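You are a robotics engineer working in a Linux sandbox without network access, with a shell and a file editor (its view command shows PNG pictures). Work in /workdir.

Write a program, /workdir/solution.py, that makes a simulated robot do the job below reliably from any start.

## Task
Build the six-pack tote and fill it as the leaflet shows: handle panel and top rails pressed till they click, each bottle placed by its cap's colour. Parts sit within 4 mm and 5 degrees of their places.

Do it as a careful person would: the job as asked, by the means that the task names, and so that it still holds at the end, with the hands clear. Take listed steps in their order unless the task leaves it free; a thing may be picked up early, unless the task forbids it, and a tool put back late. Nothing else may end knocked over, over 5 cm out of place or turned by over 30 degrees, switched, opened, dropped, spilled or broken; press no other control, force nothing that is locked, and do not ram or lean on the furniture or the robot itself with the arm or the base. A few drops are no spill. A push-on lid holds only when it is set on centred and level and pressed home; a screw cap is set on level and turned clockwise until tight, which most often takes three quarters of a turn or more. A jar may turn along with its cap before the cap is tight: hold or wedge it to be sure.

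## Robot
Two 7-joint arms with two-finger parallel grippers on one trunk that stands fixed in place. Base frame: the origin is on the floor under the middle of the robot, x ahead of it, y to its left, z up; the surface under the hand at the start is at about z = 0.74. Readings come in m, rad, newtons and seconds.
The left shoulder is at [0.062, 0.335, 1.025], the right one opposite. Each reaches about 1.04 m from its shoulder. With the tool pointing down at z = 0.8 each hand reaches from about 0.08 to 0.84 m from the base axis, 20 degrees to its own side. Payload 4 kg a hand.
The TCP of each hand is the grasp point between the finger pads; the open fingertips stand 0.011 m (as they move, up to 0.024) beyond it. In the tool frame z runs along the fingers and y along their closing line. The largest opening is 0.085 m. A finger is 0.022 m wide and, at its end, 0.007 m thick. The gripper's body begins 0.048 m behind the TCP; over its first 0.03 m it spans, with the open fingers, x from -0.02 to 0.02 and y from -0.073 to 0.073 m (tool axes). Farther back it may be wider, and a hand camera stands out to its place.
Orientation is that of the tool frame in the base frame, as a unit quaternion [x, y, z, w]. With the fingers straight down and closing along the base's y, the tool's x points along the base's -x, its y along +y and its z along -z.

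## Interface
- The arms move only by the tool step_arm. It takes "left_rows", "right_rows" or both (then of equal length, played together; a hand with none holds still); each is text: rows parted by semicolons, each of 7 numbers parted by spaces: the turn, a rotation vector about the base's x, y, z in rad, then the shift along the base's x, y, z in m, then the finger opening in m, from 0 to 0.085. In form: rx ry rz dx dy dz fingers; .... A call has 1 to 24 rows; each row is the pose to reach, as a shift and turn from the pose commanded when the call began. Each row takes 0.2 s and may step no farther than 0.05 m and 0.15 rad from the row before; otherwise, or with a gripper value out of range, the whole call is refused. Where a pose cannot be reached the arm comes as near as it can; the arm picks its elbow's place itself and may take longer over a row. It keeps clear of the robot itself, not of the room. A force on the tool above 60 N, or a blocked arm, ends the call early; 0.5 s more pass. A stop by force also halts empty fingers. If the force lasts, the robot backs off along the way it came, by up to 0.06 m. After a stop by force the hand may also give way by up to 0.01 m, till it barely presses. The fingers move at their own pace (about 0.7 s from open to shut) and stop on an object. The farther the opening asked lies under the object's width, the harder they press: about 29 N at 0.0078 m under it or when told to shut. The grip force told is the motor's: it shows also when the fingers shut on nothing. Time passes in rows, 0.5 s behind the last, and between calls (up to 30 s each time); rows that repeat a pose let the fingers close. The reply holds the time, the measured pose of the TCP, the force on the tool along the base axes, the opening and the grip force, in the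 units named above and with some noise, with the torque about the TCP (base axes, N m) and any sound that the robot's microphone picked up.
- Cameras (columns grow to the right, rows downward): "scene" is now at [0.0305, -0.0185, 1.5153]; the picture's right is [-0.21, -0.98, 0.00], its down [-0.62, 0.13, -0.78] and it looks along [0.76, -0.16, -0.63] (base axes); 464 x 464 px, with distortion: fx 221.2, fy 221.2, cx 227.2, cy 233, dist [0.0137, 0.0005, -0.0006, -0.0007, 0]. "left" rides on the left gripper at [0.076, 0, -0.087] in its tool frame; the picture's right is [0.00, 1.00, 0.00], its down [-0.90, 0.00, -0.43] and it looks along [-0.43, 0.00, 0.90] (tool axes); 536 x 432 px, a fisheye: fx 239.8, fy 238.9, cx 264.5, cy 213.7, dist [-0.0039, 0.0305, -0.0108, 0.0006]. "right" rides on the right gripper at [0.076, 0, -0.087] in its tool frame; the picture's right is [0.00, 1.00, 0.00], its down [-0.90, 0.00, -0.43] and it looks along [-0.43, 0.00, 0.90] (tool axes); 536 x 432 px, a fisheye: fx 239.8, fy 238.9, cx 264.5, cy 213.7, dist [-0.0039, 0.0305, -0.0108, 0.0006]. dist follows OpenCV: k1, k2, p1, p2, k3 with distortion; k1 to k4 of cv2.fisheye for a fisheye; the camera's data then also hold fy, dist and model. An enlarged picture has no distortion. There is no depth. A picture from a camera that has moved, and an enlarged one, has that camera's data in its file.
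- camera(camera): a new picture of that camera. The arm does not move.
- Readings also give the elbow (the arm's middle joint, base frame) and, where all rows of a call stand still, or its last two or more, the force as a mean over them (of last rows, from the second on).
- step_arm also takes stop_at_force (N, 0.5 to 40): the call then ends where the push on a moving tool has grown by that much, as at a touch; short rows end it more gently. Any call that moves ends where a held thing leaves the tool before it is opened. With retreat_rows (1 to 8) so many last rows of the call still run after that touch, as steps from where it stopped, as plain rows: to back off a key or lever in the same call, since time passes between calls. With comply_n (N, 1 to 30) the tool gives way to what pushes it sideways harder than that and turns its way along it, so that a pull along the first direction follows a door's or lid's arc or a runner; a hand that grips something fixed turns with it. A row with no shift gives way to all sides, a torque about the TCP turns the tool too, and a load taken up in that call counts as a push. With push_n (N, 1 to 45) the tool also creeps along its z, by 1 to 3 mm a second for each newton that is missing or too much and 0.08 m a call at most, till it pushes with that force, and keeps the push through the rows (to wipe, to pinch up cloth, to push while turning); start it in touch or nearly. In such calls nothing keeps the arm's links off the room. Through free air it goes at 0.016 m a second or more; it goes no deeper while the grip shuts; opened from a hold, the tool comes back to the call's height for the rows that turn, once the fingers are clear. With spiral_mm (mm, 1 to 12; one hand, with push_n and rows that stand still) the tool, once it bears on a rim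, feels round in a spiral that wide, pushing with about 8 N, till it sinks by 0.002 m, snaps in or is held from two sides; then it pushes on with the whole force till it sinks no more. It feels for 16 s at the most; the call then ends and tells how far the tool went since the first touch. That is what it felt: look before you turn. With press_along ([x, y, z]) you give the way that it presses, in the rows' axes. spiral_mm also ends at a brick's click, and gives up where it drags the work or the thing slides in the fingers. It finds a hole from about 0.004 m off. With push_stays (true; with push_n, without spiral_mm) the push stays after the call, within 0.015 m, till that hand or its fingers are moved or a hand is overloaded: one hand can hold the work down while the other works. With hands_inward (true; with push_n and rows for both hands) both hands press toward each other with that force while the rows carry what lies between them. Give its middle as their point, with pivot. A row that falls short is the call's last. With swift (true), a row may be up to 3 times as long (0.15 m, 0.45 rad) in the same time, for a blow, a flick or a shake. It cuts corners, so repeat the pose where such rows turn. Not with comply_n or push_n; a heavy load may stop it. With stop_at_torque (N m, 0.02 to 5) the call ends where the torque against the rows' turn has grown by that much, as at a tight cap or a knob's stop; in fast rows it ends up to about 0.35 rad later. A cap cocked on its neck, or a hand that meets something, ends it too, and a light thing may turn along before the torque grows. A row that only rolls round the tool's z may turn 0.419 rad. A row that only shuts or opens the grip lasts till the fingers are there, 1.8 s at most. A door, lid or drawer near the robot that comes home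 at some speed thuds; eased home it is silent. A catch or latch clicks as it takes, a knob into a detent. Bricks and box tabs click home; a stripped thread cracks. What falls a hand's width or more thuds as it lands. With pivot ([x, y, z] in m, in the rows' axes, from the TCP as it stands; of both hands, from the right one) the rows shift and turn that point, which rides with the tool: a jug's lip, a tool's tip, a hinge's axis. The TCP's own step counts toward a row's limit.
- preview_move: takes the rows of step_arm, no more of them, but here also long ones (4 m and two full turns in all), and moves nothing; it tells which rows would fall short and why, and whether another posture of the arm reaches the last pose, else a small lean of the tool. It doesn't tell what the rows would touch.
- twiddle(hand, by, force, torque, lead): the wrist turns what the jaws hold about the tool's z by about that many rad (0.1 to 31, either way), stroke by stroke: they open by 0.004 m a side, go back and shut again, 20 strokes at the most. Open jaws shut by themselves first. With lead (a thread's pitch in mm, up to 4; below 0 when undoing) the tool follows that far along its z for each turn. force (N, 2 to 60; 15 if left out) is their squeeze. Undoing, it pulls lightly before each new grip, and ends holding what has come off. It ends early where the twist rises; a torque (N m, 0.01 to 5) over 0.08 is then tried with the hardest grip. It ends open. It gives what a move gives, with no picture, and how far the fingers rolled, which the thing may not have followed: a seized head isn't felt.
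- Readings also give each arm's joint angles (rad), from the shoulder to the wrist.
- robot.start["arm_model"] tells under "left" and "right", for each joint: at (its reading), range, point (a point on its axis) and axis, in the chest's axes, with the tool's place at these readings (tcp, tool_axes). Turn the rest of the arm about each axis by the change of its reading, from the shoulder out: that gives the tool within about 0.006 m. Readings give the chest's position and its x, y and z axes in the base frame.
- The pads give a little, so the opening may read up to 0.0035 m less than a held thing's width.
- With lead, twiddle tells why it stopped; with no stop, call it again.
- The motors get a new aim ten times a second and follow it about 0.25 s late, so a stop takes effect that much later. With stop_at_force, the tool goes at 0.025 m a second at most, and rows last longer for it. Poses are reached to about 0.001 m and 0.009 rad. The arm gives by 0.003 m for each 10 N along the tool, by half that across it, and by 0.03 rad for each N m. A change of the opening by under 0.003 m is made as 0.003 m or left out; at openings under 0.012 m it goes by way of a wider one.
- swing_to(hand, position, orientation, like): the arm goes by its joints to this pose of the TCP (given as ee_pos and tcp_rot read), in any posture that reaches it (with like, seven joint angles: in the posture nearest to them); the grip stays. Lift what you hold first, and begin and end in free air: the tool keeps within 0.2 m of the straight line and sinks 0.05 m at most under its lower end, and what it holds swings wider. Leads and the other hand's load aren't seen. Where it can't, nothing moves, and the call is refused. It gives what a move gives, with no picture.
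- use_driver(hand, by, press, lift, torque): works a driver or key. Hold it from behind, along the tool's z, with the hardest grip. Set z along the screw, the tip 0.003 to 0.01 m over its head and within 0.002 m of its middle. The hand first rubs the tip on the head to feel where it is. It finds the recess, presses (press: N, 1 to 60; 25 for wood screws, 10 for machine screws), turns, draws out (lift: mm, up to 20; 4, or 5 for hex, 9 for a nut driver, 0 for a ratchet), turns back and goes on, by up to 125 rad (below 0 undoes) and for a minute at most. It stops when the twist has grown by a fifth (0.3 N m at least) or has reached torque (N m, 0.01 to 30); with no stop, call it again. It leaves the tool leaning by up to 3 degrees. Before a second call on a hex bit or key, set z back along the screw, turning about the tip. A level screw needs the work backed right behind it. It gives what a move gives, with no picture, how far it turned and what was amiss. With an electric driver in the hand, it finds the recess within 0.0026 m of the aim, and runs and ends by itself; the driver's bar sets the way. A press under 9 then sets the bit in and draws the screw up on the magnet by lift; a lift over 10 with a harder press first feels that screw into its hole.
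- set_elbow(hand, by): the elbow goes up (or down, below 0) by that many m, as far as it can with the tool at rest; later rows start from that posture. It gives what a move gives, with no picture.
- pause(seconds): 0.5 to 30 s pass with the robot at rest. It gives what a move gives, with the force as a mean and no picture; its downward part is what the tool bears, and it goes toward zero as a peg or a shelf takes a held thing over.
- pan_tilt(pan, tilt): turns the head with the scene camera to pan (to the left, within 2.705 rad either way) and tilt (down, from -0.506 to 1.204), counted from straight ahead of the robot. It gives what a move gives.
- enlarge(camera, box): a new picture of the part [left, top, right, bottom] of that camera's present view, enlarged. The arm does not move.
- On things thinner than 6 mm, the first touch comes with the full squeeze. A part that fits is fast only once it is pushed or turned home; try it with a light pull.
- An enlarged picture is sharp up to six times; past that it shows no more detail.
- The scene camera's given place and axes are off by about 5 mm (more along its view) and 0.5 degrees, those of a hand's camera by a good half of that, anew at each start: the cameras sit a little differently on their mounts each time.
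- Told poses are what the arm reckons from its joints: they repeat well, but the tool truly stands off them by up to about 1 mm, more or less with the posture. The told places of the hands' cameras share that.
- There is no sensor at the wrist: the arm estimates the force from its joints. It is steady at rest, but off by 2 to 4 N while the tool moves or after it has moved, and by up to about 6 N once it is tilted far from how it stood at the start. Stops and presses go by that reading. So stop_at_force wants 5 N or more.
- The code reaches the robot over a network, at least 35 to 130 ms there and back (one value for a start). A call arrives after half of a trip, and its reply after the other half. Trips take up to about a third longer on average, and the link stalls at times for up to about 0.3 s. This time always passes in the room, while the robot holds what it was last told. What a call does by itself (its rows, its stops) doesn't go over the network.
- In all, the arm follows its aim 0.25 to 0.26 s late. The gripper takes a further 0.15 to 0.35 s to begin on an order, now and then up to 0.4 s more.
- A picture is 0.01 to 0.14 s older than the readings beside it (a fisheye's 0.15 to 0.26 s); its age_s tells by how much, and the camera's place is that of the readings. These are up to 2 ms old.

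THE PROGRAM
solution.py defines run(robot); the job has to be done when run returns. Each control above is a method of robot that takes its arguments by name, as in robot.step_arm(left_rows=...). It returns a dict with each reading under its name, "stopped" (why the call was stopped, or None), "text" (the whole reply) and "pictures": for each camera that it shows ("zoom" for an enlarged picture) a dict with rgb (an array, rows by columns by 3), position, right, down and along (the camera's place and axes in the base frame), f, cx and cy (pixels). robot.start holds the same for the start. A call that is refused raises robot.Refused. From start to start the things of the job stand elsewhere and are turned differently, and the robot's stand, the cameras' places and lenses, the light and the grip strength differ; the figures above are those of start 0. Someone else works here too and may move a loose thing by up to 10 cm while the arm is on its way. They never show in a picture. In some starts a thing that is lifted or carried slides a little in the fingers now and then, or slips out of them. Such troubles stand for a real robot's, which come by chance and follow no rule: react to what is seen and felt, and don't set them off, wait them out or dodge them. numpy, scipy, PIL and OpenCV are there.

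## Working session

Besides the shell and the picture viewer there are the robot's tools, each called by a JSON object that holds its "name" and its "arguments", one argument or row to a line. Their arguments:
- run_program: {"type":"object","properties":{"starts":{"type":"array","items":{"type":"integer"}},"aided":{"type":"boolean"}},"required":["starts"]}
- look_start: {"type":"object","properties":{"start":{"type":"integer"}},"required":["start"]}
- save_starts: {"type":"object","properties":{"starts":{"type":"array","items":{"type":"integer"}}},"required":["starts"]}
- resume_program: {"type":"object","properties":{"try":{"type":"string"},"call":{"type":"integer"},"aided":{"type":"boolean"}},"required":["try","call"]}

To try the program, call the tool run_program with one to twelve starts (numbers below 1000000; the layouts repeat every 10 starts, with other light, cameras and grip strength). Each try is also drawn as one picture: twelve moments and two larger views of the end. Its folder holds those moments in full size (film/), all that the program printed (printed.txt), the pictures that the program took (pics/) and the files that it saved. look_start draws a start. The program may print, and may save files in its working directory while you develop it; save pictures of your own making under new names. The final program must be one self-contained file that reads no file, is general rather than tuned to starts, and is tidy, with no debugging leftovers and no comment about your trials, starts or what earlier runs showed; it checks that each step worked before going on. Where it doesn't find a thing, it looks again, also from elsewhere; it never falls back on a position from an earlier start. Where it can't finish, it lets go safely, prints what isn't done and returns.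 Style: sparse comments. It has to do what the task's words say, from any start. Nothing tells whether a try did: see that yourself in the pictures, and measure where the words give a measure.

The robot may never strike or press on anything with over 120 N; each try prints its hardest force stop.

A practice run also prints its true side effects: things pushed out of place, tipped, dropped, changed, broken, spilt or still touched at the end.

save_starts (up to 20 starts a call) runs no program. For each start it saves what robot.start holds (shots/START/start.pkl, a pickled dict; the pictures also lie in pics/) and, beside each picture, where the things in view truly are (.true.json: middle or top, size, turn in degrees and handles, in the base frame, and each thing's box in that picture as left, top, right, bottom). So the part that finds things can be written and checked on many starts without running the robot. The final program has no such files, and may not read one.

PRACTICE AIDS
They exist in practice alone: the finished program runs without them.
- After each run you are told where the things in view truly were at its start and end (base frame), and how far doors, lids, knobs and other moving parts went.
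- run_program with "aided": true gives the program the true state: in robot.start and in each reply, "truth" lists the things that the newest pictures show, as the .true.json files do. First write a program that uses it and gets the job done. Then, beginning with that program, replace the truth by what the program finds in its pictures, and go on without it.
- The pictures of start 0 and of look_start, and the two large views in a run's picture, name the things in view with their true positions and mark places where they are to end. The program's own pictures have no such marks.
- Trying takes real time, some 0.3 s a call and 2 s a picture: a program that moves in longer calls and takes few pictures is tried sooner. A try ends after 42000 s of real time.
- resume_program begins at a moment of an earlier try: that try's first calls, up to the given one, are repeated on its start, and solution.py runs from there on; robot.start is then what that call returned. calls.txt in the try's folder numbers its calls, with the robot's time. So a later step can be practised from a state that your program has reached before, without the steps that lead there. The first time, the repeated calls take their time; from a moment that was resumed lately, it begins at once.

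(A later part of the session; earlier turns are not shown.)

```bash
cd /workdir; cat src/g_bench.py
```

```text
# ---------------------------------------------------------------- knowing where things are

ON_TABLE = spread(5, 5, 0.5, 0.1, 0.1, 3)
IN_RACK = spread(3, 0.7, 0.4, 0.6, 0.2, 0.4)
ANYHOW = spread(5, 5, 5, 4, 4, 4)
CAMERA_DOUBT = spread(0.6, 0.6, 0.8, 0.12, 0.12, 0.12)


class Bench:
    def __init__(self, robot):
        self.robot = robot
        self.arms = {name: Arm(robot, name) for name in HANDS}
        self.eyes = Eyes(robot, self.arms)
        self.things, self.lost, self.height = [], [], 0.74
        self.rng = np.random.default_rng(0)

    def family(self, thing):
        root = thing.base or thing
        return [root] + [t for t in self.things if t.base is root]

    def around(self, *but):
        """The table and everything on it or held over it, but for these things."""
        return pieces_of(t for t in self.things if t not in but) + [(self.table, flat(0, 0, self.height - 5 * MM))]

    def other(self, arm):
        return next(a for a in self.arms.values() if a is not arm)

    def on_table(self, points, margin):
        return np.array([cv2.pointPolygonTest(self.rim, (float(p[0]), float(p[1])), True) > margin for p in points])

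    def travel(self, arm, goal, speed=0.04):
        other = self.other(arm)
        if arm.swivel(goal) and not arm.load and not arm.swivel(arm.aim):
            self.park(other)
            self.park(arm)
            arm.swing(pose((*goal[:2, 3], self.height + 0.34), goal[:3, :3]), OUTWARD)
        stops = route(arm, goal, self.around(arm.load) + other.pieces())
        if not stops and not other.resting:
            self.travel(other, other.rest)
            stops = route(arm, goal, self.around(arm.load) + other.pieces())
        if not stops:
            raise Trouble(f"the {arm.name} arm has no free way")
        for stop in stops:
            stopped = arm.move(stop, speed=speed)
            if not stopped and not arm.arrived:
                note("missed", arm.name, apart(arm.T, stop), stop, arm.q)
                stopped = arm.send([stop] * 3)
            if stopped or not arm.arrived:
                arm.aim = arm.T
                raise Trouble(f"the {arm.name} arm did not arrive: {stopped}")
            arm.raise_elbow()

    def park(self, arm):
        if not arm.resting:
            try:
                self.travel(arm, arm.rest)
            except Trouble:
                self.withdraw(arm)
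        if arm.wound:
            arm.swing(arm.rest)

    def withdraw(self, arm):
        """Lifts a hand that has no straight way back well over everything, and swings it to rest."""
        arm.move(shifted(arm.aim, 0.03 * UP), speed=0.01, stop_at_force=10)
        for _ in range(8):
            if arm.T[2, 3] < self.height + 0.36:
                arm.move(shifted(arm.aim, (-0.01 * (arm.T[0, 3] > 0.6), 0, 0.05)), speed=0.02, stop_at_force=10)
        arm.swing(arm.rest)

    def park_free(self):
        for arm in self.arms.values():
            if not arm.load:
                self.park(arm)

    def peer(self, arm, point, heading, lean, distance):
        """Points a hand's camera at a place, from as near to this direction as the arm has room for."""
        T = backed(pose(point, pointing(heading, lean)), distance)
        while arm.posture(T)[0] > LONGEST - 0.02:
            T = shifted(T, -0.01 * unit((arm.wrist(T) - arm.shoulder) * (1, 1, 0)))
        while gap(hand_at(T, WIDE), self.around(), 0.04) < 0.035:
            T = shifted(T, (-0.005, 0, 0.01))
        self.travel(arm, T)

    def find_table(self):
        view = self.eyes.look("scene")
        places = grid(np.array([0.8, 0]), 0.96, 0.012)
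        points = np.c_[places, np.full(len(places), self.height)][np.abs(places[:, 0] - 0.8) < 0.5]
        self.eyes.balance(view, points)
        pixels = view.project(points)
        blue = (view.likeness(view.colours(pixels), "table") > 0.5) & view.inside(pixels)
        mask = cv2.morphologyEx(blue.reshape(-1, 161).astype(np.uint8), cv2.MORPH_OPEN, np.ones((3, 3)))
        count, labels, stats, _ = cv2.connectedComponentsWithStats(cv2.dilate(mask, np.ones((5, 5))))
        if count < 2:
            raise Trouble("the table is not in view")
        top = points[(labels * mask).ravel() == 1 + stats[1:, cv2.CC_STAT_AREA].argmax()]
        self.rim = cv2.boxPoints(cv2.minAreaRect(top[:, :2].astype(np.float32)))
        self.table = Shape("table").solid([(*corner / MM, z) for corner in self.rim for z in (-40, 0)])
        self.top = points[self.on_table(points, 0.01)]

    def overview(self):
        corners = apply(flat(0, 0, self.height), self.table.hull)
        return self.eyes.look("scene", np.vstack([corners, corners + 0.15 * UP]))

    def seek(self, things, view, places, others):
        """Searches a view for things that move as one; tells how well they match."""
        body = Body(LEAFLET_FOOT, things[0].T) if things[0].pieces is LEAFLET else together(things)
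        period = 1 if things[0].round else 360 if len(things) > 1 else 84 if body.pieces is LEAFLET_FOOT else 180
        yaws = yaw_of(body.T) + np.arange(-period / 2, period / 2, 6) + (period == 1) / 2
        match = search(body, view, places, yaws, others)
        put(things, body.T)
        return match

    def measure(self, things, views, doubt=ON_TABLE, reach=(6, 2, 1.2)):
        """Fits things that move as one; tells what share of their edges is found."""
        body = together(things, doubt * (1, 1, 1, 1, 1, 0.001) if things[0].round else doubt)
        fit(views, [body], self.around(*things), reach, CAMERA_DOUBT if len(views) > 1 else None)
        if body.support > 0.4:
            put(things, body.T)
        return body.support * (body.seen > 15)

    def locate(self, thing):
        """Finds a thing afresh with the scene camera, near where it last was."""
        things = self.family(thing)
        corners = together(things).corners()
        view = self.eyes.look("scene", corners, 0.04)
        before = things[0].T
        best = self.measure(things, [view], reach=(12, 4, 1.5)), things[0].T
        if best[0] < 0.75:
            places = grid(before[:3, 3], 0.132, 0.012)
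            view = self.eyes.look("scene", corners, 0.14)
            if self.seek(things, view, places[self.on_table(places, 0)], self.around(*things)[:-1]) > 0.3:
                support = self.measure(things, [self.eyes.look("scene", together(things).corners(), 0.02)])
                best = max(best, (support, things[0].T), key=lambda pair: pair[0])
        if best[0] < 0.8:
            note("located", things[0].name, best[0], best[1])
        put(things, best[1] if best[0] > 0.55 else before)
        return best[0] > 0.55

    def viewpoints(self):
        """Views of the table: from the head, then from each free hand."""
        yield self.overview()
        x, y, z = self.top.mean(0)
        for arm in self.arms.values():
            for aside, heading in ((0.4, 0), (0.1, -30)) if not arm.load else ():
                self.travel(arm, pose((x - 0.18, y + aside * arm.side, z + 0.4), pointing(heading * arm.side, 45)))
                yield self.eyes.look(arm.name)
            self.park_free()

    def hunt(self, things):
        """Searches the whole table for things that move as one."""
        before = things[0].T
        for view in self.viewpoints():
            if self.seek(things, view, self.taken(view), self.around(*things)[:-1]) > 0.3:
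                if self.measure(things, [self.eyes.look(view.camera, together(things).corners(), 0.03)], reach=(12, 4, 1.5)) > 0.6:
                    note("hunted", things[0].name, view.camera, things[0].T)
                    return True
        put(things, before)
        return False

    def taken(self, view):
        """The places on the table where a view shows something else than its top."""
        pixels = view.project(self.top)
        return self.top[(view.likeness(view.colours(pixels), "table") < 0.5) & view.inside(pixels), :2]

    def find(self, thing):
        self.park_free()
        if not (self.locate(thing) or self.hunt(self.family(thing))):
            raise Trouble(f"the {thing.name} is not to be seen")

    def match(self, thing, views, guesses, least=25):
        """Fits a part from several guesses of its pose and takes the best; tells what share of its edges is found."""
        middle = pose(thing.shape.ball[0])
        bodies = [Body(thing.placed(inv(middle)), T @ middle, ANYHOW * (1, 1, 1, 1, 1, 0.001 if thing.round else 1)) for T in guesses]
        for body in bodies:
            fit(views, [body], self.around(thing), (10, 3, 1.2))
        marks = [body.seen * (body.support - 0.45) for body in bodies]
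        best = next(body for body, mark in zip(bodies, marks) if mark >= max(marks) - 0.04 * abs(max(marks)))
        note("match", thing.name, best.support, best.seen, np.sort(np.round(marks))[::-1][:5], bodies.index(best), best.T)
        if best.support > 0.55 and best.seen > least:
            thing.T = best.T @ inv(middle)
            return best.support
        return 0

    def settle(self, thing, views):
        """Takes a part that is found nearly flat on a level top to lie exactly on it."""
        T = levelled(thing.T, thing.shape.ball[0])
        points = apply(T, (thing.shape.skin[0] - thing.shape.ball[0]) * (0.9, 0, 0.85) + thing.shape.ball[0])
        depths = Relief(self.around(thing), self.height).rise(points[:, None]) + thing.shape.hull[:, 1].max()
        if abs(thing.T[2, 1]) > 0.998 and abs(depths.max()) < 4 * MM and np.median(depths) > depths.max() - MM and not thing.round:
            thing.T = raised(T, depths.max())
            self.measure([thing], views, spread(2, 0.2, 2, 0.1, 1, 0.1), (2, 1.2))

    def read_name(self, slat, views):
        """Turns the pose of a name slat over if its lettering, whose small letters lie below the middle, is upside down."""
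        upright = 0
        for view in views:
            eye = apply(inv(slat.T), view.T[:3, 3])
            rows = apply(slat.T, np.array([[(x, 3 * np.sign(eye[1]), 16 + side * z) for x in range(-60, 61, 2) for z in (4.5, 6)]
                                           for side in (-1, 1)]) * MM)
            shown = np.all([view.inside(view.project(row)) & ~hidden(view.T[:3, 3], row, self.around(slat) + view.blockers, MM)
                            for row in rows], 0)
            low, high = (view.colours(view.project(rows))[..., 0] * shown).sum(1) + 300
            upright += (low - high) / (low + high) * max(abs(unit(eye)[1]) - 0.3, 0)
        note("lettering", upright)
        if upright < -0.03:
            slat.T = tilted(slat.T, slat.shape.ball[0], 180)

    def lose(self, thing):
        thing.base = thing.seat = thing.bound = None
        thing.fallen, thing.fitted = True, False
        self.things.remove(thing)
        self.lost.append(thing)

    def track(self, thing):
        """Finds how a part has come to rest after a fall."""
        shape, known, overview, fell_at = thing.shape, self.around(), self.overview(), thing.T
        relief, views = Relief(known, self.height), []
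        likely = [thing.origin] + landings(shape, fell_at, relief)
        for heading, lean, trace in ((45, 22, thing.trace), (0, 40, thing.trace), (90, 15, ())):
            clues = [Clues(overview, shape.colour, known, *trace)] + [Clues(view, shape.colour, known) for view in views]
            guess = rummage(shape, clues, relief, self.rng, likely)[:1]
            spot = apply(guess[0] if guess and coverage(shape, clues, guess) > 4e-4 else fell_at, shape.ball[0])
            spot[2] = min(spot[2], self.height + 0.06)
            box = spot + np.array(list(product((-0.13, 0.13), (-0.13, 0.13), (-0.03, 0.06))))
            fresh = [self.eyes.look("scene", box)]
            for arm in self.arms.values():
                with suppress(Trouble):
                    self.peer(arm, spot, -heading * arm.side, lean, 0.22)
                    fresh.append(self.eyes.look(arm.name, box))
                self.park(arm)
            clues += [Clues(view, shape.colour, known) for view in fresh]
            views += fresh
            guesses = [T @ flip for T in rummage(shape, clues, relief, self.rng, likely) for flip in shape.unlike]
            support = self.match(thing, views, likely + guesses, 80)
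            if support > 0.8 or support > 0.65 and coverage(shape, clues, [thing.T]) > 8e-4:
                self.match(thing, views, [thing.T @ flip for flip in shape.unlike])
                self.settle(thing, views)
                note("TRACKED", thing.name, thing.T, coverage(shape, clues, [thing.T]) * 1e4)
                thing.T = max((thing.T @ flip for flip in shape.flips[0]), key=lambda T: T[2, 2])
                if thing.kind is NAMED:
                    self.read_name(thing, views)
                if (thing.kind is TOP_RAIL or thing.round) and thing.T[2, 2] > 0.995 and thing.T[2, 3] < self.height + 4 * MM:
                    thing.T, thing.fallen = flat(*thing.T[:2, 3], self.height, yaw_of(thing.T)), False
                self.lost.remove(thing)
                return self.things.append(thing)
            thing.T = fell_at
        raise Trouble(f"the {thing.name} is not to be seen")

    def review(self):
        """Looks whether the things still stand where they did, and finds those that do not."""
        self.park_free()
        if self.lost:
            self.locate(self.floor)
            tote = self.family(self.floor)
            view = self.eyes.look("scene", together(tote).corners())
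            locked = any(thing.kind is HANDLE_PANEL and thing.fitted for thing in tote)
            for thing in () if locked else tote[1:]:
                body = Body(thing.pieces, thing.T, spread(1.5, 1.5, 1, 1, 1, 1))
                fit([view], [body], self.around(thing), (4, 1.5), spacing=4)
                note("still", thing.name, body.support, body.seen)
                if body.support < 0.3 and body.seen > 60:
                    self.lose(thing)
        view = self.overview()
        for thing in self.at_rest():
            if not thing.base:
                things = self.family(thing)
                body = together(things, ON_TABLE * 0.3)
                fit([view], [body], self.around(*things), (2,), spacing=3)
                if body.support < 0.72 and body.seen > 25:
                    before = thing.T
                    found = self.locate(thing)
                    if not found or apart(before, thing.T)[0] > 5:
                        note("MOVED", thing.name, found, body.support, before, thing.T)
                    if not found and thing.kind and body.support < 0.4:
                        self.lose(thing)
        for thing in self.lost[:]:
            self.track(thing)
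        for thing in self.at_rest():
            thing.origin, thing.trace = thing.T, (view, thing.placed())

    def at_rest(self):
        return [t for t in self.things if not t.fallen and all(t is not arm.load for arm in self.arms.values())]

    def read_cap(self, bottle):
        rim = apply(bottle.T, [about(2, a) @ (r * MM, 0, z * MM) for a in np.arange(16) * np.pi / 8 for r, z in ((9, 228), (14, 226))])
        view = self.eyes.look("scene", rim)
        r, g, b = np.log(view.colours(view.project(rim)) / view.white + 4).mean(0)
        hues = {"yellow": (r + g) / 2 - b, "red": 1.3 * (r - g), "blue": b - r}
        bottle.kind = BOTTLES[max(hues, key=hues.get)]
        if bottle.name != bottle.kind.name or sorted(hues.values())[1] > 0.7 * max(hues.values()):
            note("CAP", bottle.name, hues)
        bottle.name, bottle.pieces = bottle.kind.name, bottle_pieces(bottle.shape.colour)

    def survey(self):
        self.things = []
        for arm in self.arms.values():
            arm.send([shifted(arm.aim, s * ((0.42, 0.3 * arm.side, 1.15) - arm.aim[:3, 3])) for s in np.linspace(0, 1, 15)[1:]])
            arm.swing(arm.rest)
        self.find_table()
        x, y, z = self.top.mean(0) - self.eyes.place("scene")[:3, 3]
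        self.robot.pan_tilt(pan=np.arctan2(y, x), tilt=np.arctan2(-z, np.hypot(x, y)))
        self.find_table()

        def rack(name, shape, kinds, pitch, foot):
            base = Thing(name, shape, level)
            return [base] + [part(kind, level @ flat(0, (i - (len(kinds) - 1) / 2) * pitch, foot, 0), base)
                             for i, kind in enumerate(kinds)]

        level = flat(*self.top.mean(0))
        self.floor = Thing("floor", FLOOR, shifted(level, FLOOR_HEIGHT * MM * UP))
        self.leaflet = Thing("leaflet", LEAFLET, level)
        groups = [[self.floor], [self.leaflet],
                  rack("panel rack", PANEL_RACK, [CROSS_DIVIDER] * 2 + [END_PANEL] * 2 + [HANDLE_PANEL], 0.038, 0.018),
                  rack("slat rack", SLAT_RACK, [PLAIN] * 2 + [NAMED] * 2 + [PLAIN] * 2, 0.034, 0.006)]
        groups += [[part(kind, level)] for kind in 2 * list(BOTTLES.values()) + 2 * [TOP_RAIL]]
        view = self.overview()
        for things in groups:
            if self.seek(things, view, self.taken(view), pieces_of(self.things)) < 0.3 and not self.hunt(things):
                raise Trouble(f"a {things[0].name} is not to be seen")
            self.things += things
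        self.floor.T = self.floor.T @ flat(0, 0, 0, wrap(yaw_of(self.floor.T), 180) - yaw_of(self.floor.T))
        self.calibrate()
        for thing, *_ in groups:
            self.find(thing)
            if thing.round:
                self.read_cap(thing)

    def calibrate(self):
        """Looks at the floor from several sides to learn how the cameras sit on their mounts."""
        sightings = []

        def sight(view):
            self.eyes.balance(view, self.top)
            body = Body(FLOOR, self.floor.T, spread(10, 10, 8, 1, 1, 2))
            fit([view], [body], self.around(self.floor), (20, 6, 2, 1.2))
            if body.support > 0.6 and body.seen > 40:
                sightings.append((view, body))

        sight(self.eyes.look("scene", self.floor.corners(), 0.03))
        seen_from = self.eyes.place("scene")
        for arm in self.arms.values():
            for heading, lean, height in ((20 * arm.side - 20, 45, 0.14), (-95 * arm.side, 25, 0.17), (-20 * arm.side, 10, 0.17)):
                self.peer(arm, self.floor.T[:3, 3], heading, lean, height)
                sight(self.eyes.look(arm.name))
            self.park(arm)
        if any(sum(view.camera == name for view, _ in sightings) < 2 for name in HANDS):
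            raise Trouble("the hand cameras do not find the floor")
        T = self.eyes.calibrate(sightings, self.floor.T)
        self.height = T[2, 3] - FLOOR_HEIGHT * MM
        change = self.eyes.place("scene") @ inv(seen_from)
        for thing in self.things:
            if not thing.base:
                to = change @ thing.T
                put(self.family(thing), flat(*to[:2, 3], self.height, yaw_of(to)))
        self.rim = apply(change, np.c_[self.rim, np.full(4, self.height)])[:, :2].astype(np.float32)
        self.floor.T = flat(*T[:3, 3], yaw_of(T))
        note("calibrated", self.floor.T, *[np.r_[m[:3] / MM, m[3:] / DEG] for m in self.eyes.mount.values()])

    def read_leaflet(self):
        """The cap colours of the plan from above, far row first, each row from the left."""
        for _ in range(3):
            spots = apply(self.leaflet.T @ LEANING, [(x * MM, 0, z * MM) for z in (61.6, 30.2) for x in (-97.5, -125.7, -154)])
            view = self.eyes.look("scene", spots, 0.04)
            maps = np.dstack([cv2.GaussianBlur(view.likeness(view.image, c), (0, 0), 2) for c in CAPS])
            shifts = grid(np.zeros(2), 30, 2)
            marks = view.colours(view.project(spots) + shifts[:, None], maps)
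            marks = marks[marks.max(2).sum(1).argmax()]
            colours = [CAPS[i] for i in marks.argmax(1)]
            note("leaflet", colours, marks.max(1))
            if marks.max(1).min() > 0.3 and sorted(colours) == sorted(2 * CAPS):
                return colours
            self.locate(self.leaflet)
        raise Trouble("the leaflet cannot be read")
```

```bash
cd /workdir; sed -n 1,460p src/h_job.py
```

```text
# ---------------------------------------------------------------- the job

IN_HAND = spread(4, 0.5, 4, 0.4, 3, 0.4)
IN_TOTE = spread(0.6, 0.5, 0.3, 0.4, 0.2, 0.3)
GROOVED = (HANDLE_PANEL, PLAIN, NAMED)
CLICKING = (HANDLE_PANEL, TOP_RAIL)
WOODWORK = ([(END_PANEL, flat(0, END_AT * MM, 0, 180)), (END_PANEL, flat(0, -END_AT * MM, 0))]
            + [(CROSS_DIVIDER, flat(0, side * DIVIDER_AT * MM, 0)) for side in (-1, 1)] + [(HANDLE_PANEL, flat(0, 0, 0, 90))]
            + [(kind, flat(side * SLAT_AT * MM, 0, level * SLAT_HEIGHT * MM, 90))
               for level, kind in enumerate((PLAIN, NAMED, PLAIN)) for side in (1, -1)])
RAILS = [(TOP_RAIL, flat(0, side * (END_AT + 3) * MM, WALL * MM)) for side in (-1, 1)]
CELLS = [flat(x * MM, y * MM, 0) for x in (36, -36) for y in (70, 0, -70)]


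def likes(kind, T):
    """The poses in which a part looks the same as at T."""
    yaws = range(0, 360, 15) if kind in BOTTLES.values() else [0] if kind is END_PANEL else [0, 180]
    return [(T @ flat(0, 0, 0, yaw), 0) for yaw in yaws]


def pushed_side(A, B):
    """The side, as a heading in its own frame, from which two fingers push a thing from A to B; None if they cannot."""
    step = (A - B)[:2, 3]
    against = math.atan2(step[1], step[0]) / DEG
    side = 90 * round((against - yaw_of(A)) / 90) % 360
    steady = np.linalg.norm(step) > 0.08 * abs(wrap(yaw_of(A) - yaw_of(B))) * DEG
    return side if steady and all(abs(wrap(against - yaw_of(T) - side)) < 22 for T in (A, B)) else None


def behind(shape, side):
    """Tool poses, in a flat thing's frame, with the open fingertips just over the table at one of its sides."""
    out, found = turn("z", side)[:, 0], []
    for lean, roll in product((0, 10, 20, 30, *range(35, 57, 3)), (0, 180)):
        corner = out * ((shape.hull @ out).max() + (np.ptp(shape.hull[:, 2]) - 3 * MM) * np.tan(lean * DEG) + 5 * MM)
        corner[2] = shape.hull[:, 2].min() + 3 * MM
        found.append((pose(corner, pointing(side, lean)) @ pose((0.011, 0, -0.011), turn("z", roll)), lean / 100))
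    return found


def fingertips_at(point, heading, lean):
    """The tool pose at which the closed fingertips bear on a point from above."""
    return pose(point, pointing(heading, lean)) @ pose((0.011 * (lean > 0), 0, -0.024))


class Job(Bench):
    def __init__(self, robot):
        super().__init__(robot)
        self.steps, self.setbacks, self.trouble = [], 0, None

    def loose(self, kind):
        return [t for t in self.things if t.kind is kind and t.seat is None]

    def standing(self, thing):
        return Stage([(thing.T, 0)], self.around(thing), [thing.kind.wide, thing.kind.thickness], 0.03, (0, OUTWARD), thing.away,
                     heavy=thing.round)

    def seated(self, kind, T, obstacles):
        return Stage(likes(kind, T), obstacles, [kind.loose, kind.thickness], kind.entry + 0.02)

    def plans(self, holds, first, last, arms=None):
        """After setbacks, chance has a say in the grasp, so that the same one does not fail again."""
        holds = [(T, cost + 0.3 * min(self.setbacks, 4) * self.rng.random()) for T, cost in holds]
        return plans(arms or self.arms.values(), holds, first, last)

    def choose(self, holds, first, last, arms=None):
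        return next(self.plans(holds, first, last, arms), None)

    @property
    def holder(self):
        return next((arm for arm in self.arms.values() if arm.load), None)

    # ------------------------------------------------------------ making room

    def clearance(self, pieces):
        """A function that tells how far points on the table are from these pieces and from its edge."""
        def cells(points):
            return np.clip((np.asarray(points)[..., :2] - (0.2, -1.2)) / 0.003, 0, (399, 799)).round().astype(np.int32)

        free = np.zeros((800, 400), np.uint8)
        cv2.fillConvexPoly(free, cells(self.rim), 1)
        for shape, T in pieces:
            cv2.fillConvexPoly(free, cv2.convexHull(cells(apply(T, shape.hull))), 0)
        distance = cv2.distanceTransform(free, cv2.DIST_L2, 5) * 0.003
        return lambda points: distance[cells(points)[..., 1], cells(points)[..., 0]]

    def work_place(self):
        """A pose for the floor at which the arms reach all of the tote."""
        clear = self.clearance(pieces_of(t for t in self.things if t not in self.family(self.floor) and t.kind is not TOP_RAIL))
        left, right = self.arms["left"], self.arms["right"]

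        def mark(T):
            way = min(clear(apply(between(self.floor.T, T, s), FLOOR.wires)).min() for s in (0.25, 0.5, 0.75))
            reach = min(left.slack(T @ pose((0, END_AT * MM, 0.125), pointing(0, 0))),
                        right.slack(T @ pose((SLAT_AT * MM, 0, 0.16), pointing(90, 7))))
            return (3 * min(way, 0.008) + 3 * min(clear(apply(T, FLOOR.wires)).min(), 0.028) + 2 * min(reach, 0.035)
                    - 0.1 * apart(T, self.floor.T)[0] * MM)

        places = [flat(*place, self.floor.T[2, 3], yaw_of(self.floor.T)) for place in grid(self.floor.T[:3, 3], 0.24, 0.008)
                  if 0.55 < place[0] < 0.72 and abs(place[1] + 0.15) < 0.2]
        return max([self.floor.T] + [T for T in places if pushed_side(self.floor.T, T) is not None], key=mark)

    def push_plan(self, thing, goals):
        """The best push to one of these goals, from the side that suits the first of them."""
        side = pushed_side(thing.T, goals[0][0])
        goals = [(T, cost) for T, cost in goals if pushed_side(thing.T, T) == side]
        return self.choose(behind(thing.shape, side), Stage([(thing.T, 0)], self.around(), [WIDE], 0.04),
                           Stage(goals, self.around(*self.family(thing)), [WIDE], 0.04))

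    def push(self, thing, plan):
        """Slides a flat thing over the table with two fingers behind it."""
        arm = plan.arm
        self.approach(thing, plan)
        T = thing.T @ plan.grasp
        arm.move(shifted(T, 0.025 * UP))
        stopped = arm.move(T, speed=0.004, stop_at_force=6) or arm.move(
            plan.goal @ pose(-5 * MM * unit(plan.grasp[:3, 3] * (1, 1, 0))) @ plan.grasp, speed=0.005, stop_at_force=25)
        arm.move(shifted(arm.aim, 0.045 * UP), speed=0.015)
        put(self.family(thing), thing.T if stopped else plan.goal)
        self.find(thing)
        note("pushed", thing.name, plan.goal, thing.T)

    def stow(self, rail, floor, keep_free):
        """Brings a rail to a free place from which it can later be put on the tote at this floor pose."""
        for dearest in 4 * [1.5] + 2 * [np.inf]:
            self.lay_rails()
            if self.rail_ready(rail, floor, keep_free, dearest):
                return
        raise Trouble("a top rail does not come within reach")

    def rail_ready(self, rail, floor, keep_free, dearest):
        """Tells whether a rail lies well enough; if not, moves it one step on."""
        others = [t for t in self.things if t not in (rail, *self.family(self.floor))]
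        clear, line = self.clearance(pieces_of(others) + keep_free), np.outer(np.linspace(-0.08, 0.08, 9), (1, 0, 0))
        later = (self.around(rail, self.floor, *(t for t in others if t.base)) + [(FLOOR, floor)]
                 + [(kind.shape, floor @ seat) for kind, seat in WOODWORK])
        last = self.seated(TOP_RAIL, floor @ RAILS[0][1], later)

        def onward(spots):
            return next(plans(self.arms.values(), grasps(TOP_RAIL), Stage(spots, later, [TOP_RAIL.wide], 0.03), last), None)

        def lift(spots):
            here, table = self.standing(rail), Stage([], self.around(rail), [TOP_RAIL.loose], 0.03)
            for _ in range(24 if self.choose(grasps(TOP_RAIL), here, anywhere()) else 0):
                then = onward(spots[:200])
                if not then:
                    spots = spots[200:]
                    continue
                table.poses = likes(TOP_RAIL, then.start)
                plan = self.choose(grasps(TOP_RAIL), here, table)
                if plan:
                    return plan
                spots = [spot for spot in spots if apart(spot[0], then.start)[0] > 30 or apart(spot[0], then.start)[1] > 10]

        def draw_in(spots):
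            goals = [(T, 8 * min(np.linalg.norm(apply(T, line[2:-2]) - arm.shoulder, axis=1).min() for arm in self.arms.values()))
                     for T, _ in spots if pushed_side(rail.T, T) in (90, 270) and apart(T, rail.T)[0] > 30
                     and all(clear(apply(between(rail.T, T, s), line)).min() > 0.02 for s in (0.25, 0.5, 0.75))]
            return goals and self.push_plan(rail, sorted(goals, key=lambda goal: goal[1])[:150])

        plan = clear(apply(rail.T, line)).min() > 0.022 and onward([(rail.T, 0)])
        if plan and plan.cost < dearest:
            return True
        places, spots = grid(rail.T[:3, 3], 0.4, 0.016), []
        for angle in range(-90, 90, 10):
            R = flat(0, 0, self.height, yaw_of(rail.T) + angle)
            rooms = clear(places[:, None] + apply(R, line)[:, :2]).min(1)
            spots += [(shifted(R, (*place, 0)), 2 * np.linalg.norm(place - rail.T[:2, 3]) + 20 * max(0.045 - room, 0) + abs(angle) / 200)
                      for place, room in zip(places, rooms) if room > 0.025 and place[0] < 0.88]
        spots.sort(key=lambda spot: spot[1])
        carry = lift([(T, cost) for T, cost in spots if apart(T, rail.T)[0] > 40])
        slide = (not carry or carry.cost > 2) and draw_in(spots)
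        if slide:
            self.push(rail, slide)
        elif carry:
            self.take(rail, carry)
            self.put_down(carry.arm, carry.goal)
        elif not plan:
            raise Trouble("no hand gets at a top rail")
        return not (slide or carry)

    def make_room(self):
        """Draws the floor and the rails to where the arms can work on them."""
        for _ in range(4):
            self.lay_rails()
            goal = self.work_place()
            note("work place", goal)
            if apart(goal, self.floor.T)[0] < 13:
                break
            swept = [(FLOOR, between(self.floor.T, goal, s)) for s in np.linspace(0, 1, 5)]
            for rail in self.loose(TOP_RAIL):
                if gap(rail.placed(), swept) < 0.012:
                    self.stow(rail, goal, swept)
            plan = self.push_plan(self.floor, [(goal, 0)])
            if not plan:
                raise Trouble("the floor is out of reach")
            self.push(self.floor, plan)
        else:
            raise Trouble("the floor does not slide")
        for rail in self.loose(TOP_RAIL):
            self.stow(rail, self.floor.T, self.floor.placed())

    # ------------------------------------------------------------ taking and putting

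    def approach(self, thing, plan):
        """Brings the hand up to a thing and measures it from there."""
        arm, before = plan.arm, thing.T
        self.park(self.other(arm))
        arm.grip(plan.widths[0])
        self.travel(arm, thing.away(thing.T @ plan.grasp, 0.045))
        if arm.flipped:
            self.park(arm)
            raise Trouble(f"the {arm.name} arm has flipped over")
        family = self.family(thing)
        views = [self.eyes.look(arm.name), self.eyes.look("scene", together(family).corners(), 0.02)]
        if thing.fallen:
            found = alone = self.match(thing, views, [thing.T @ flip for flip in thing.shape.unlike])
            self.settle(thing, views)
        else:
            found = self.measure(family, views)
            alone = self.measure([thing], views, IN_RACK, (3, 1.2)) if thing.base else found
        note("approach", thing.name, found, alone, offset(before, thing.T) / spread(1, 1, 1, 1, 1, 1))
        if not found and thing.fallen or thing.base and found > 0.6 and alone < 0.5:
            self.lose(thing)
        elif min(found, alone) < 0.5:
            self.find(thing)
        elif max(apart(before @ plan.grasp, thing.T @ plan.grasp)) < 12:
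            return
        raise Trouble(f"the {thing.name} was not where it had been")

    def close_on(self, thing, plan):
        arm, T = plan.arm, thing.T @ plan.grasp
        arm.move(thing.away(T, 0.04))
        blocked = arm.move(T, speed=0.005, stop_at_force=8) and apart(arm.T, T)[0] > 2.5
        if blocked or not arm.seize(thing, plan.grasp, plan.widths[1]):
            note("no grip", blocked, arm.width / MM)
            arm.grip(plan.widths[0])
            arm.move(thing.away(T, 0.045), speed=0.01)
            raise Trouble(f"the fingers did not close on the {thing.name}")
        note("took", arm.width / MM, arm.squeeze, offset(T, arm.T) / spread(1, 1, 1, 1, 1, 1))

    def take(self, thing, plan):
        arm = plan.arm
        self.approach(thing, plan)
        self.close_on(thing, plan)
        thing.base, thing.bound, thing.origin = None, None, thing.T
        if thing.round:
            self.draw_near(arm)
        for _ in range(6):
            rise = next((h for h in np.arange(0.03, 0.2, 0.005) if gap(thing.placed(raised(thing.T, h)), self.around(thing)) > 0.013), 0.03)
            arm.move(raised(arm.aim, rise), speed=0.008, **({"stop_at_force": 20} if thing.fallen else {}))
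            if not thing.fallen or self.gauge(arm):
                break

    def draw_near(self, arm):
        """Brings a far bottle in just over the table, as the shoulder hardly lifts it at full stretch."""
        start = T = raised(arm.aim, 6 * MM)
        step, others = 5 * MM * unit((arm.shoulder - T[:3, 3]) * (1, 1, 0)), self.around(arm.load)[:-1]
        while arm.stretch(T) > 0.62 and gap(arm.pieces(T) + arm.load.placed(T @ arm.hold), others) > 0.015:
            T = shifted(T, step)
        if T is not start:
            arm.move(start, T, speed=0.003)
            note("near", (T - start)[:3, 3] / MM, apart(arm.T, T))

    def swung(self, holder, angles):
        """The poses of a held part that has turned between the fingers."""
        return [tilted(holder.T, (0, 0, 0.017), angle) @ holder.hold for angle in angles]

    def slid(self, holder, view):
        """Guesses of how a held part sits after it has slid and turned between the fingers."""
        thing = holder.load
        if thing.round:
            return [T @ pose(by * UP) for T in self.swung(holder, range(-44, 45, 4)) for by in (-0.014, -0.005, 0.005, 0.014)]
        poses = [shifted(T, holder.T[:3, :3] @ (x, 0, z)) for T in self.swung(holder, range(-180, 180, 6))
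                 for x, z in grid(np.array([0, 0.01]), 0.04, 0.008)]
        poses = [T for T in poses if thing.shape.holds(apply(inv(T) @ holder.T, PAD[::2] + (0, holder.width / 2 - 2 * MM, 0))).any()]
        order = np.argsort(-coverage(thing.shape, [Clues(view, thing.shape.colour, self.around(thing))], poses)) if poses else []
        return self.swung(holder, range(-90, 91, 9)) + [poses[i] for i in order[:24:2]]

    def gauge(self, holder):
        """Measures how a part sits in the fingers; tells whether that is as it was thought."""
        thing, before = holder.load, holder.load.T
        views = [self.eyes.look("scene", thing.corners(), 0.05)]
        views += [self.eyes.look(name) for name, arm in self.arms.items() if not arm.resting]
        if self.match(thing, views, [thing.T @ flip for flip in thing.shape.unlike]) < 0.75:
            if not self.match(thing, views, [thing.T] + self.slid(holder, views[0])):
                raise Trouble(f"the {thing.name} is not seen in the hand")
        if thing.kind is NAMED and thing.fallen:
            self.read_name(thing, views)
        holder.hold = inv(holder.T) @ thing.T
        note("gauge", offset(before, thing.T) / spread(1, 1, 1, 1, 1, 1))
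        return np.linalg.norm(apply(before - thing.T, thing.shape.hull), axis=1).max() < 0.01

    def slipped(self, arm):
        """Keeps a part that still hangs in the fingers after a slip; else takes the hand off it."""
        thing, arm.load = arm.load, None
        thing.bound, thing.fallen = None, True
        if abs(arm.grip(0) - arm.held_width) < (7 if thing.round else 3) * MM:
            arm.load, arm.held_width = thing, arm.width
            if thing.round:
                arm.hold = arm.hold @ pose(-0.015 * UP)
                thing.T = arm.T @ arm.hold
            with suppress(Trouble):
                self.gauge(arm)
                if gap(thing.placed(), self.around(thing)) > 8 * MM:
                    return
            if thing.round:
                return
            arm.load = None
        self.lose(thing)
        arm.grip(min(arm.width + 0.012, WIDE))
        arm.move(raised(arm.aim, 0.05), speed=0.01)

    def release(self, arm):
        thing, arm.load = arm.load, None
        arm.grip(min(arm.held_width + thing.kind.loose - thing.kind.thickness + MM, WIDE))
        arm.move(raised(arm.aim, 0.045), speed=0.01)

    def put_down(self, arm, T):
        thing = arm.load
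        if max(apart(raised(T, (thing.T - T)[2, 3]), thing.T)) > 2.5:
            self.travel(arm, raised(T, 0.03 if thing.round else 0.025) @ inv(arm.hold), 0.025)
        arm.carry(raised(T, -0.015 if thing.round else -MM), speed=0.003, stop_at_force=6)
        self.release(arm)
        if not (thing.round or thing.kind is TOP_RAIL and T[2, 2] > 0.99):
            return self.lose(thing)
        thing.T, thing.fallen = flat(*thing.T[:2, 3], self.height, yaw_of(thing.T)), False
        if self.measure([thing], [self.eyes.look(arm.name)]) < 0.5:
            self.find(thing)

    def free_spots(self, thing, turns, width):
        """A stage of places on the bare table where a thing can be set down, turned in one of these ways."""
        clear, spots = self.clearance(self.around(thing)[:-1]), []
        for R in turns:
            corners = np.vstack([apply(pose(R=R) @ T, shape.wires[::4]) for shape, T in thing.pieces])
            middle = np.r_[corners[:, :2].mean(0), corners[:, 2].min()]
            places = np.vstack([self.top[::7], thing.T[:3, 3] + middle]) * (1, 1, 0) + self.height * UP - middle
            spots += [(pose(place, R), (20 if thing.round else 1) * np.linalg.norm((place - thing.T[:3, 3])[:2]) - 20 * min(room, 0.05))
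                      for place, room in zip(places, clear(places[:, None] + corners).min(1)) if room > 0.015 and place[0] < 0.85]
        return Stage(sorted(spots, key=lambda spot: spot[1])[:120], self.around(thing), [min(width + 0.012, WIDE), width], 0.03)

    def set_aside(self, arm):
        """Puts what a hand holds down on the bare table."""
        thing = arm.load
        level = flat(0, 0, 0, yaw_of(thing.T)) if thing.T[2, 2] > 0.95 or thing.round else thing.T
        spots = self.free_spots(thing, [turn("z", yaw) @ level[:3, :3] for yaw in (0, -30, 30, -60, 60)], arm.held_width)
        plan = self.choose([(inv(arm.hold), 0)], anywhere(), spots, [arm])
        if not plan:
            raise Trouble(f"there is no room to put the {thing.name} down")
        self.put_down(arm, plan.goal)

    # ------------------------------------------------------------ getting fallen parts back

    def pickings(self, thing, poses):
        """Ways to take a fallen part, at one of these poses, by whatever edges offer."""
        return merge(*(self.plans(holds, Stage(poses, self.around(thing), [min(width + 0.012, WIDE), width], 0.045, away=backed), anywhere())
                       for width, holds in pinches(thing.kind).items()), key=lambda plan: plan.cost)

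    def meeting(self, thing, holder, grasp, width, last):
        """Where and how the other hand can take a part over; it has a goal if that grasp suits the last stage."""
        taker, kind, width = self.other(holder), thing.kind, min(width + 0.012, WIDE)
        beside = anywhere(hand_at(grasp, width) + hand_at(backed(grasp, 0.04), width), [kind.wide + 0.006, kind.thickness], 4 * MM)
        for holds, stage in ((grasps(kind), last), (pinches(kind)[kind.thickness], anywhere())):
            tried = []
            for plan in islice(self.plans(holds, beside, stage, [taker]), 60):
                if all(apart(plan.grasp, other)[1] > 12 for other in tried) and len(tried) < 8:
                    tried.append(plan.grasp)
                    found = midair([(holder, grasp), (taker, plan.grasp)], thing, self.around(thing), self.height)
                    if found:
                        return plan._replace(cost=plan.cost + found[0] + 3 * (stage is not last), start=found[1],
                                             goal=plan.goal if stage is last else None)

    def hand_over(self, holder, last):
        """Passes a part from hand to hand till one holds it by its top edge, fit for the last stage."""
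        thing = holder.load
        thing.fallen = True
        if thing.round:
            return self.go_on(holder, last)
        for _ in range(8):
            plan = self.meeting(thing, holder, inv(holder.hold), holder.held_width, last)
            if not plan:
                self.set_aside(holder)
                break
            taker = plan.arm
            note("MEET", holder.name, plan.cost, plan.start, plan.start @ inv(holder.hold), plan.start @ plan.grasp, plan.goal is not None)
            self.park(taker)
            taker.grip(plan.widths[0])
            self.travel(holder, plan.start @ inv(holder.hold), 0.025)
            if not self.gauge(holder):
                continue
            self.travel(taker, backed(thing.T @ plan.grasp, 0.06))
            if not self.gauge(holder):
                continue
            self.close_on(thing, plan)
            holder.load = None
            holder.grip(min(holder.held_width + 0.012, WIDE))
            holder.move(backed(holder.aim, 0.06), speed=0.008)
            self.park(holder)
            holder = taker
            if self.gauge(holder) and plan.goal is not None:
                thing.bound, thing.fallen = inv(self.floor.T) @ plan.goal, False
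                return
        raise Trouble(f"the {thing.name} does not pass from hand to hand")

    def go_on(self, arm, last):
        """Goes on with a bottle that has slid in the fingers if it is close to the tote; else sets it down to take it afresh."""
        bottle = arm.load
        close = self.clearance(self.floor.placed())(bottle.T[:3, 3]) < 0.04 and bottle.T[2, 3] > self.floor.T[2, 3] - 5 * MM
        plan = close and self.choose([(inv(arm.hold), 0)], anywhere(), last, [arm])
        if not plan:
            self.set_aside(arm)
            raise Trouble(f"the {bottle.name} keeps sliding")
        bottle.bound, bottle.fallen = inv(self.floor.T) @ plan.goal, False

    def slides(self, thing):
        """Steps along the table that would give a fallen part more room, the best first."""
        known, points = self.around(thing), apply(thing.T, thing.shape.skin[0])
        relief, middle, face = Relief(known, self.height), points.mean(0), thing.T[:3, 1] * np.sign(thing.T[2, 1])
        level = levelled(thing.T, thing.shape.skin[0].mean(0)) if face[2] > 0.75 else thing.T
        clear = self.clearance([(shape, T) for shape, T in known if apply(T, shape.hull)[:, 2].max() > points[:, 2].min() + 3 * MM])
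        lying, goals = apply(level, thing.shape.skin[0]), []
        for heading in math.atan2(face[1], face[0]) / DEG + (np.arange(0, 360, 15) if face[2] > 0.75 else np.r_[80:101:5, 260:281:5]):
            way = turn("z", heading)[:, 0]
            for distance in np.arange(0.03, min(leeway(np.vstack([points, apply(thing.T, thing.shape.wires)]), way, known), 0.19), 0.015):
                step = distance * way
                if not self.on_table([middle + step], 0.07)[0] and step[0] < 0:
                    break
                cost = 3 * distance - 20 * min(clear(lying + step).min(), 0.06) + 8 * max((middle + step)[0] - 0.66, 0)
                rise = relief.rise((lying + step)[None])[0] * (face[2] > 0.75)
                goals.append((shifted(level, step + rise * UP), cost))
        goals = sorted(goals, key=lambda goal: goal[1])[:max(len(goals) // 2, 30):len(goals) // 60 + 1]
        for T in chain((plan.start for plan in islice(self.pickings(thing, goals), 8)), (T for T, _ in goals)):
            yield (T - level)[:3, 3] * (1, 1, 0)

    def drag(self, thing):
        """Slides a fallen part to where there is room to take it, with the closed fingertips on top of it or behind it."""
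        points, normals = apply(thing.T, thing.shape.skin[0]), unit(thing.shape.skin[1]) @ thing.T[:3, :3].T
        wires, middle, back, tried = apply(thing.T, thing.shape.wires), points.mean(0), inv(thing.T), []
        tops = points[(normals[:, 2] > 0.85) & (np.ptp(wires[:, 2]) < 0.045)]
        tops = tops[np.argsort(np.linalg.norm((tops - middle)[:, :2], axis=1))[:25:3]]
        on_top = [(back @ fingertips_at(point, heading, lean), lean / 60 + 20 * np.linalg.norm((point - middle)[:2]))
                  for point, heading, lean in product(tops, range(0, 360, 30), (0, 15, 30, 45))]

        def from_behind(way):
            across = np.cross(way, UP)
            heights = {max(middle[2] - depth * MM, wires[:, 2].min() + least * MM) for depth, least in ((0, 3.5), (14, 2), (28, 2))}
            for aside, height in product(np.arange(-3, 4) * 0.007, heights):
                met = wires[(np.abs((wires - middle) @ across - aside) < 0.009) & (wires[:, 2] > height + MM)]
                tip = middle + (((met - middle) @ way).min(initial=0) - 0.02) * way + aside * across
                for heading, lean in product(range(0, 360, 45), (0, 8, 16, 28, 40)) if len(met) else ():
                    tip[2] = height + 0.011 * math.sin(lean * DEG)
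                    T = backed(pose(tip, pointing(math.atan2(way[1], way[0]) / DEG + heading, lean)), 0.024)
                    if gap(hand_at(shifted(T, 0.025 * way), 0)[:1], thing.placed(), 0) < -2 * MM:
                        yield back @ T, lean / 60 + 30 * abs(aside) + 10 * (height - min(heights))

        def stroke(holds, step, obstacles):
            ends = Stage([(thing.T, 0)], obstacles, [0], 0.045), Stage([(shifted(thing.T, step), 0)], self.around(thing), [0], 0.045)
            return next((plan for plan in islice(self.plans(holds, *ends), 20) if all(
                gap(hand_at(shifted(thing.T, s * step) @ plan.grasp, 0), self.around(thing)) > MM for s in np.linspace(0, 1, 12))), None)

        for step in self.slides(thing):
```

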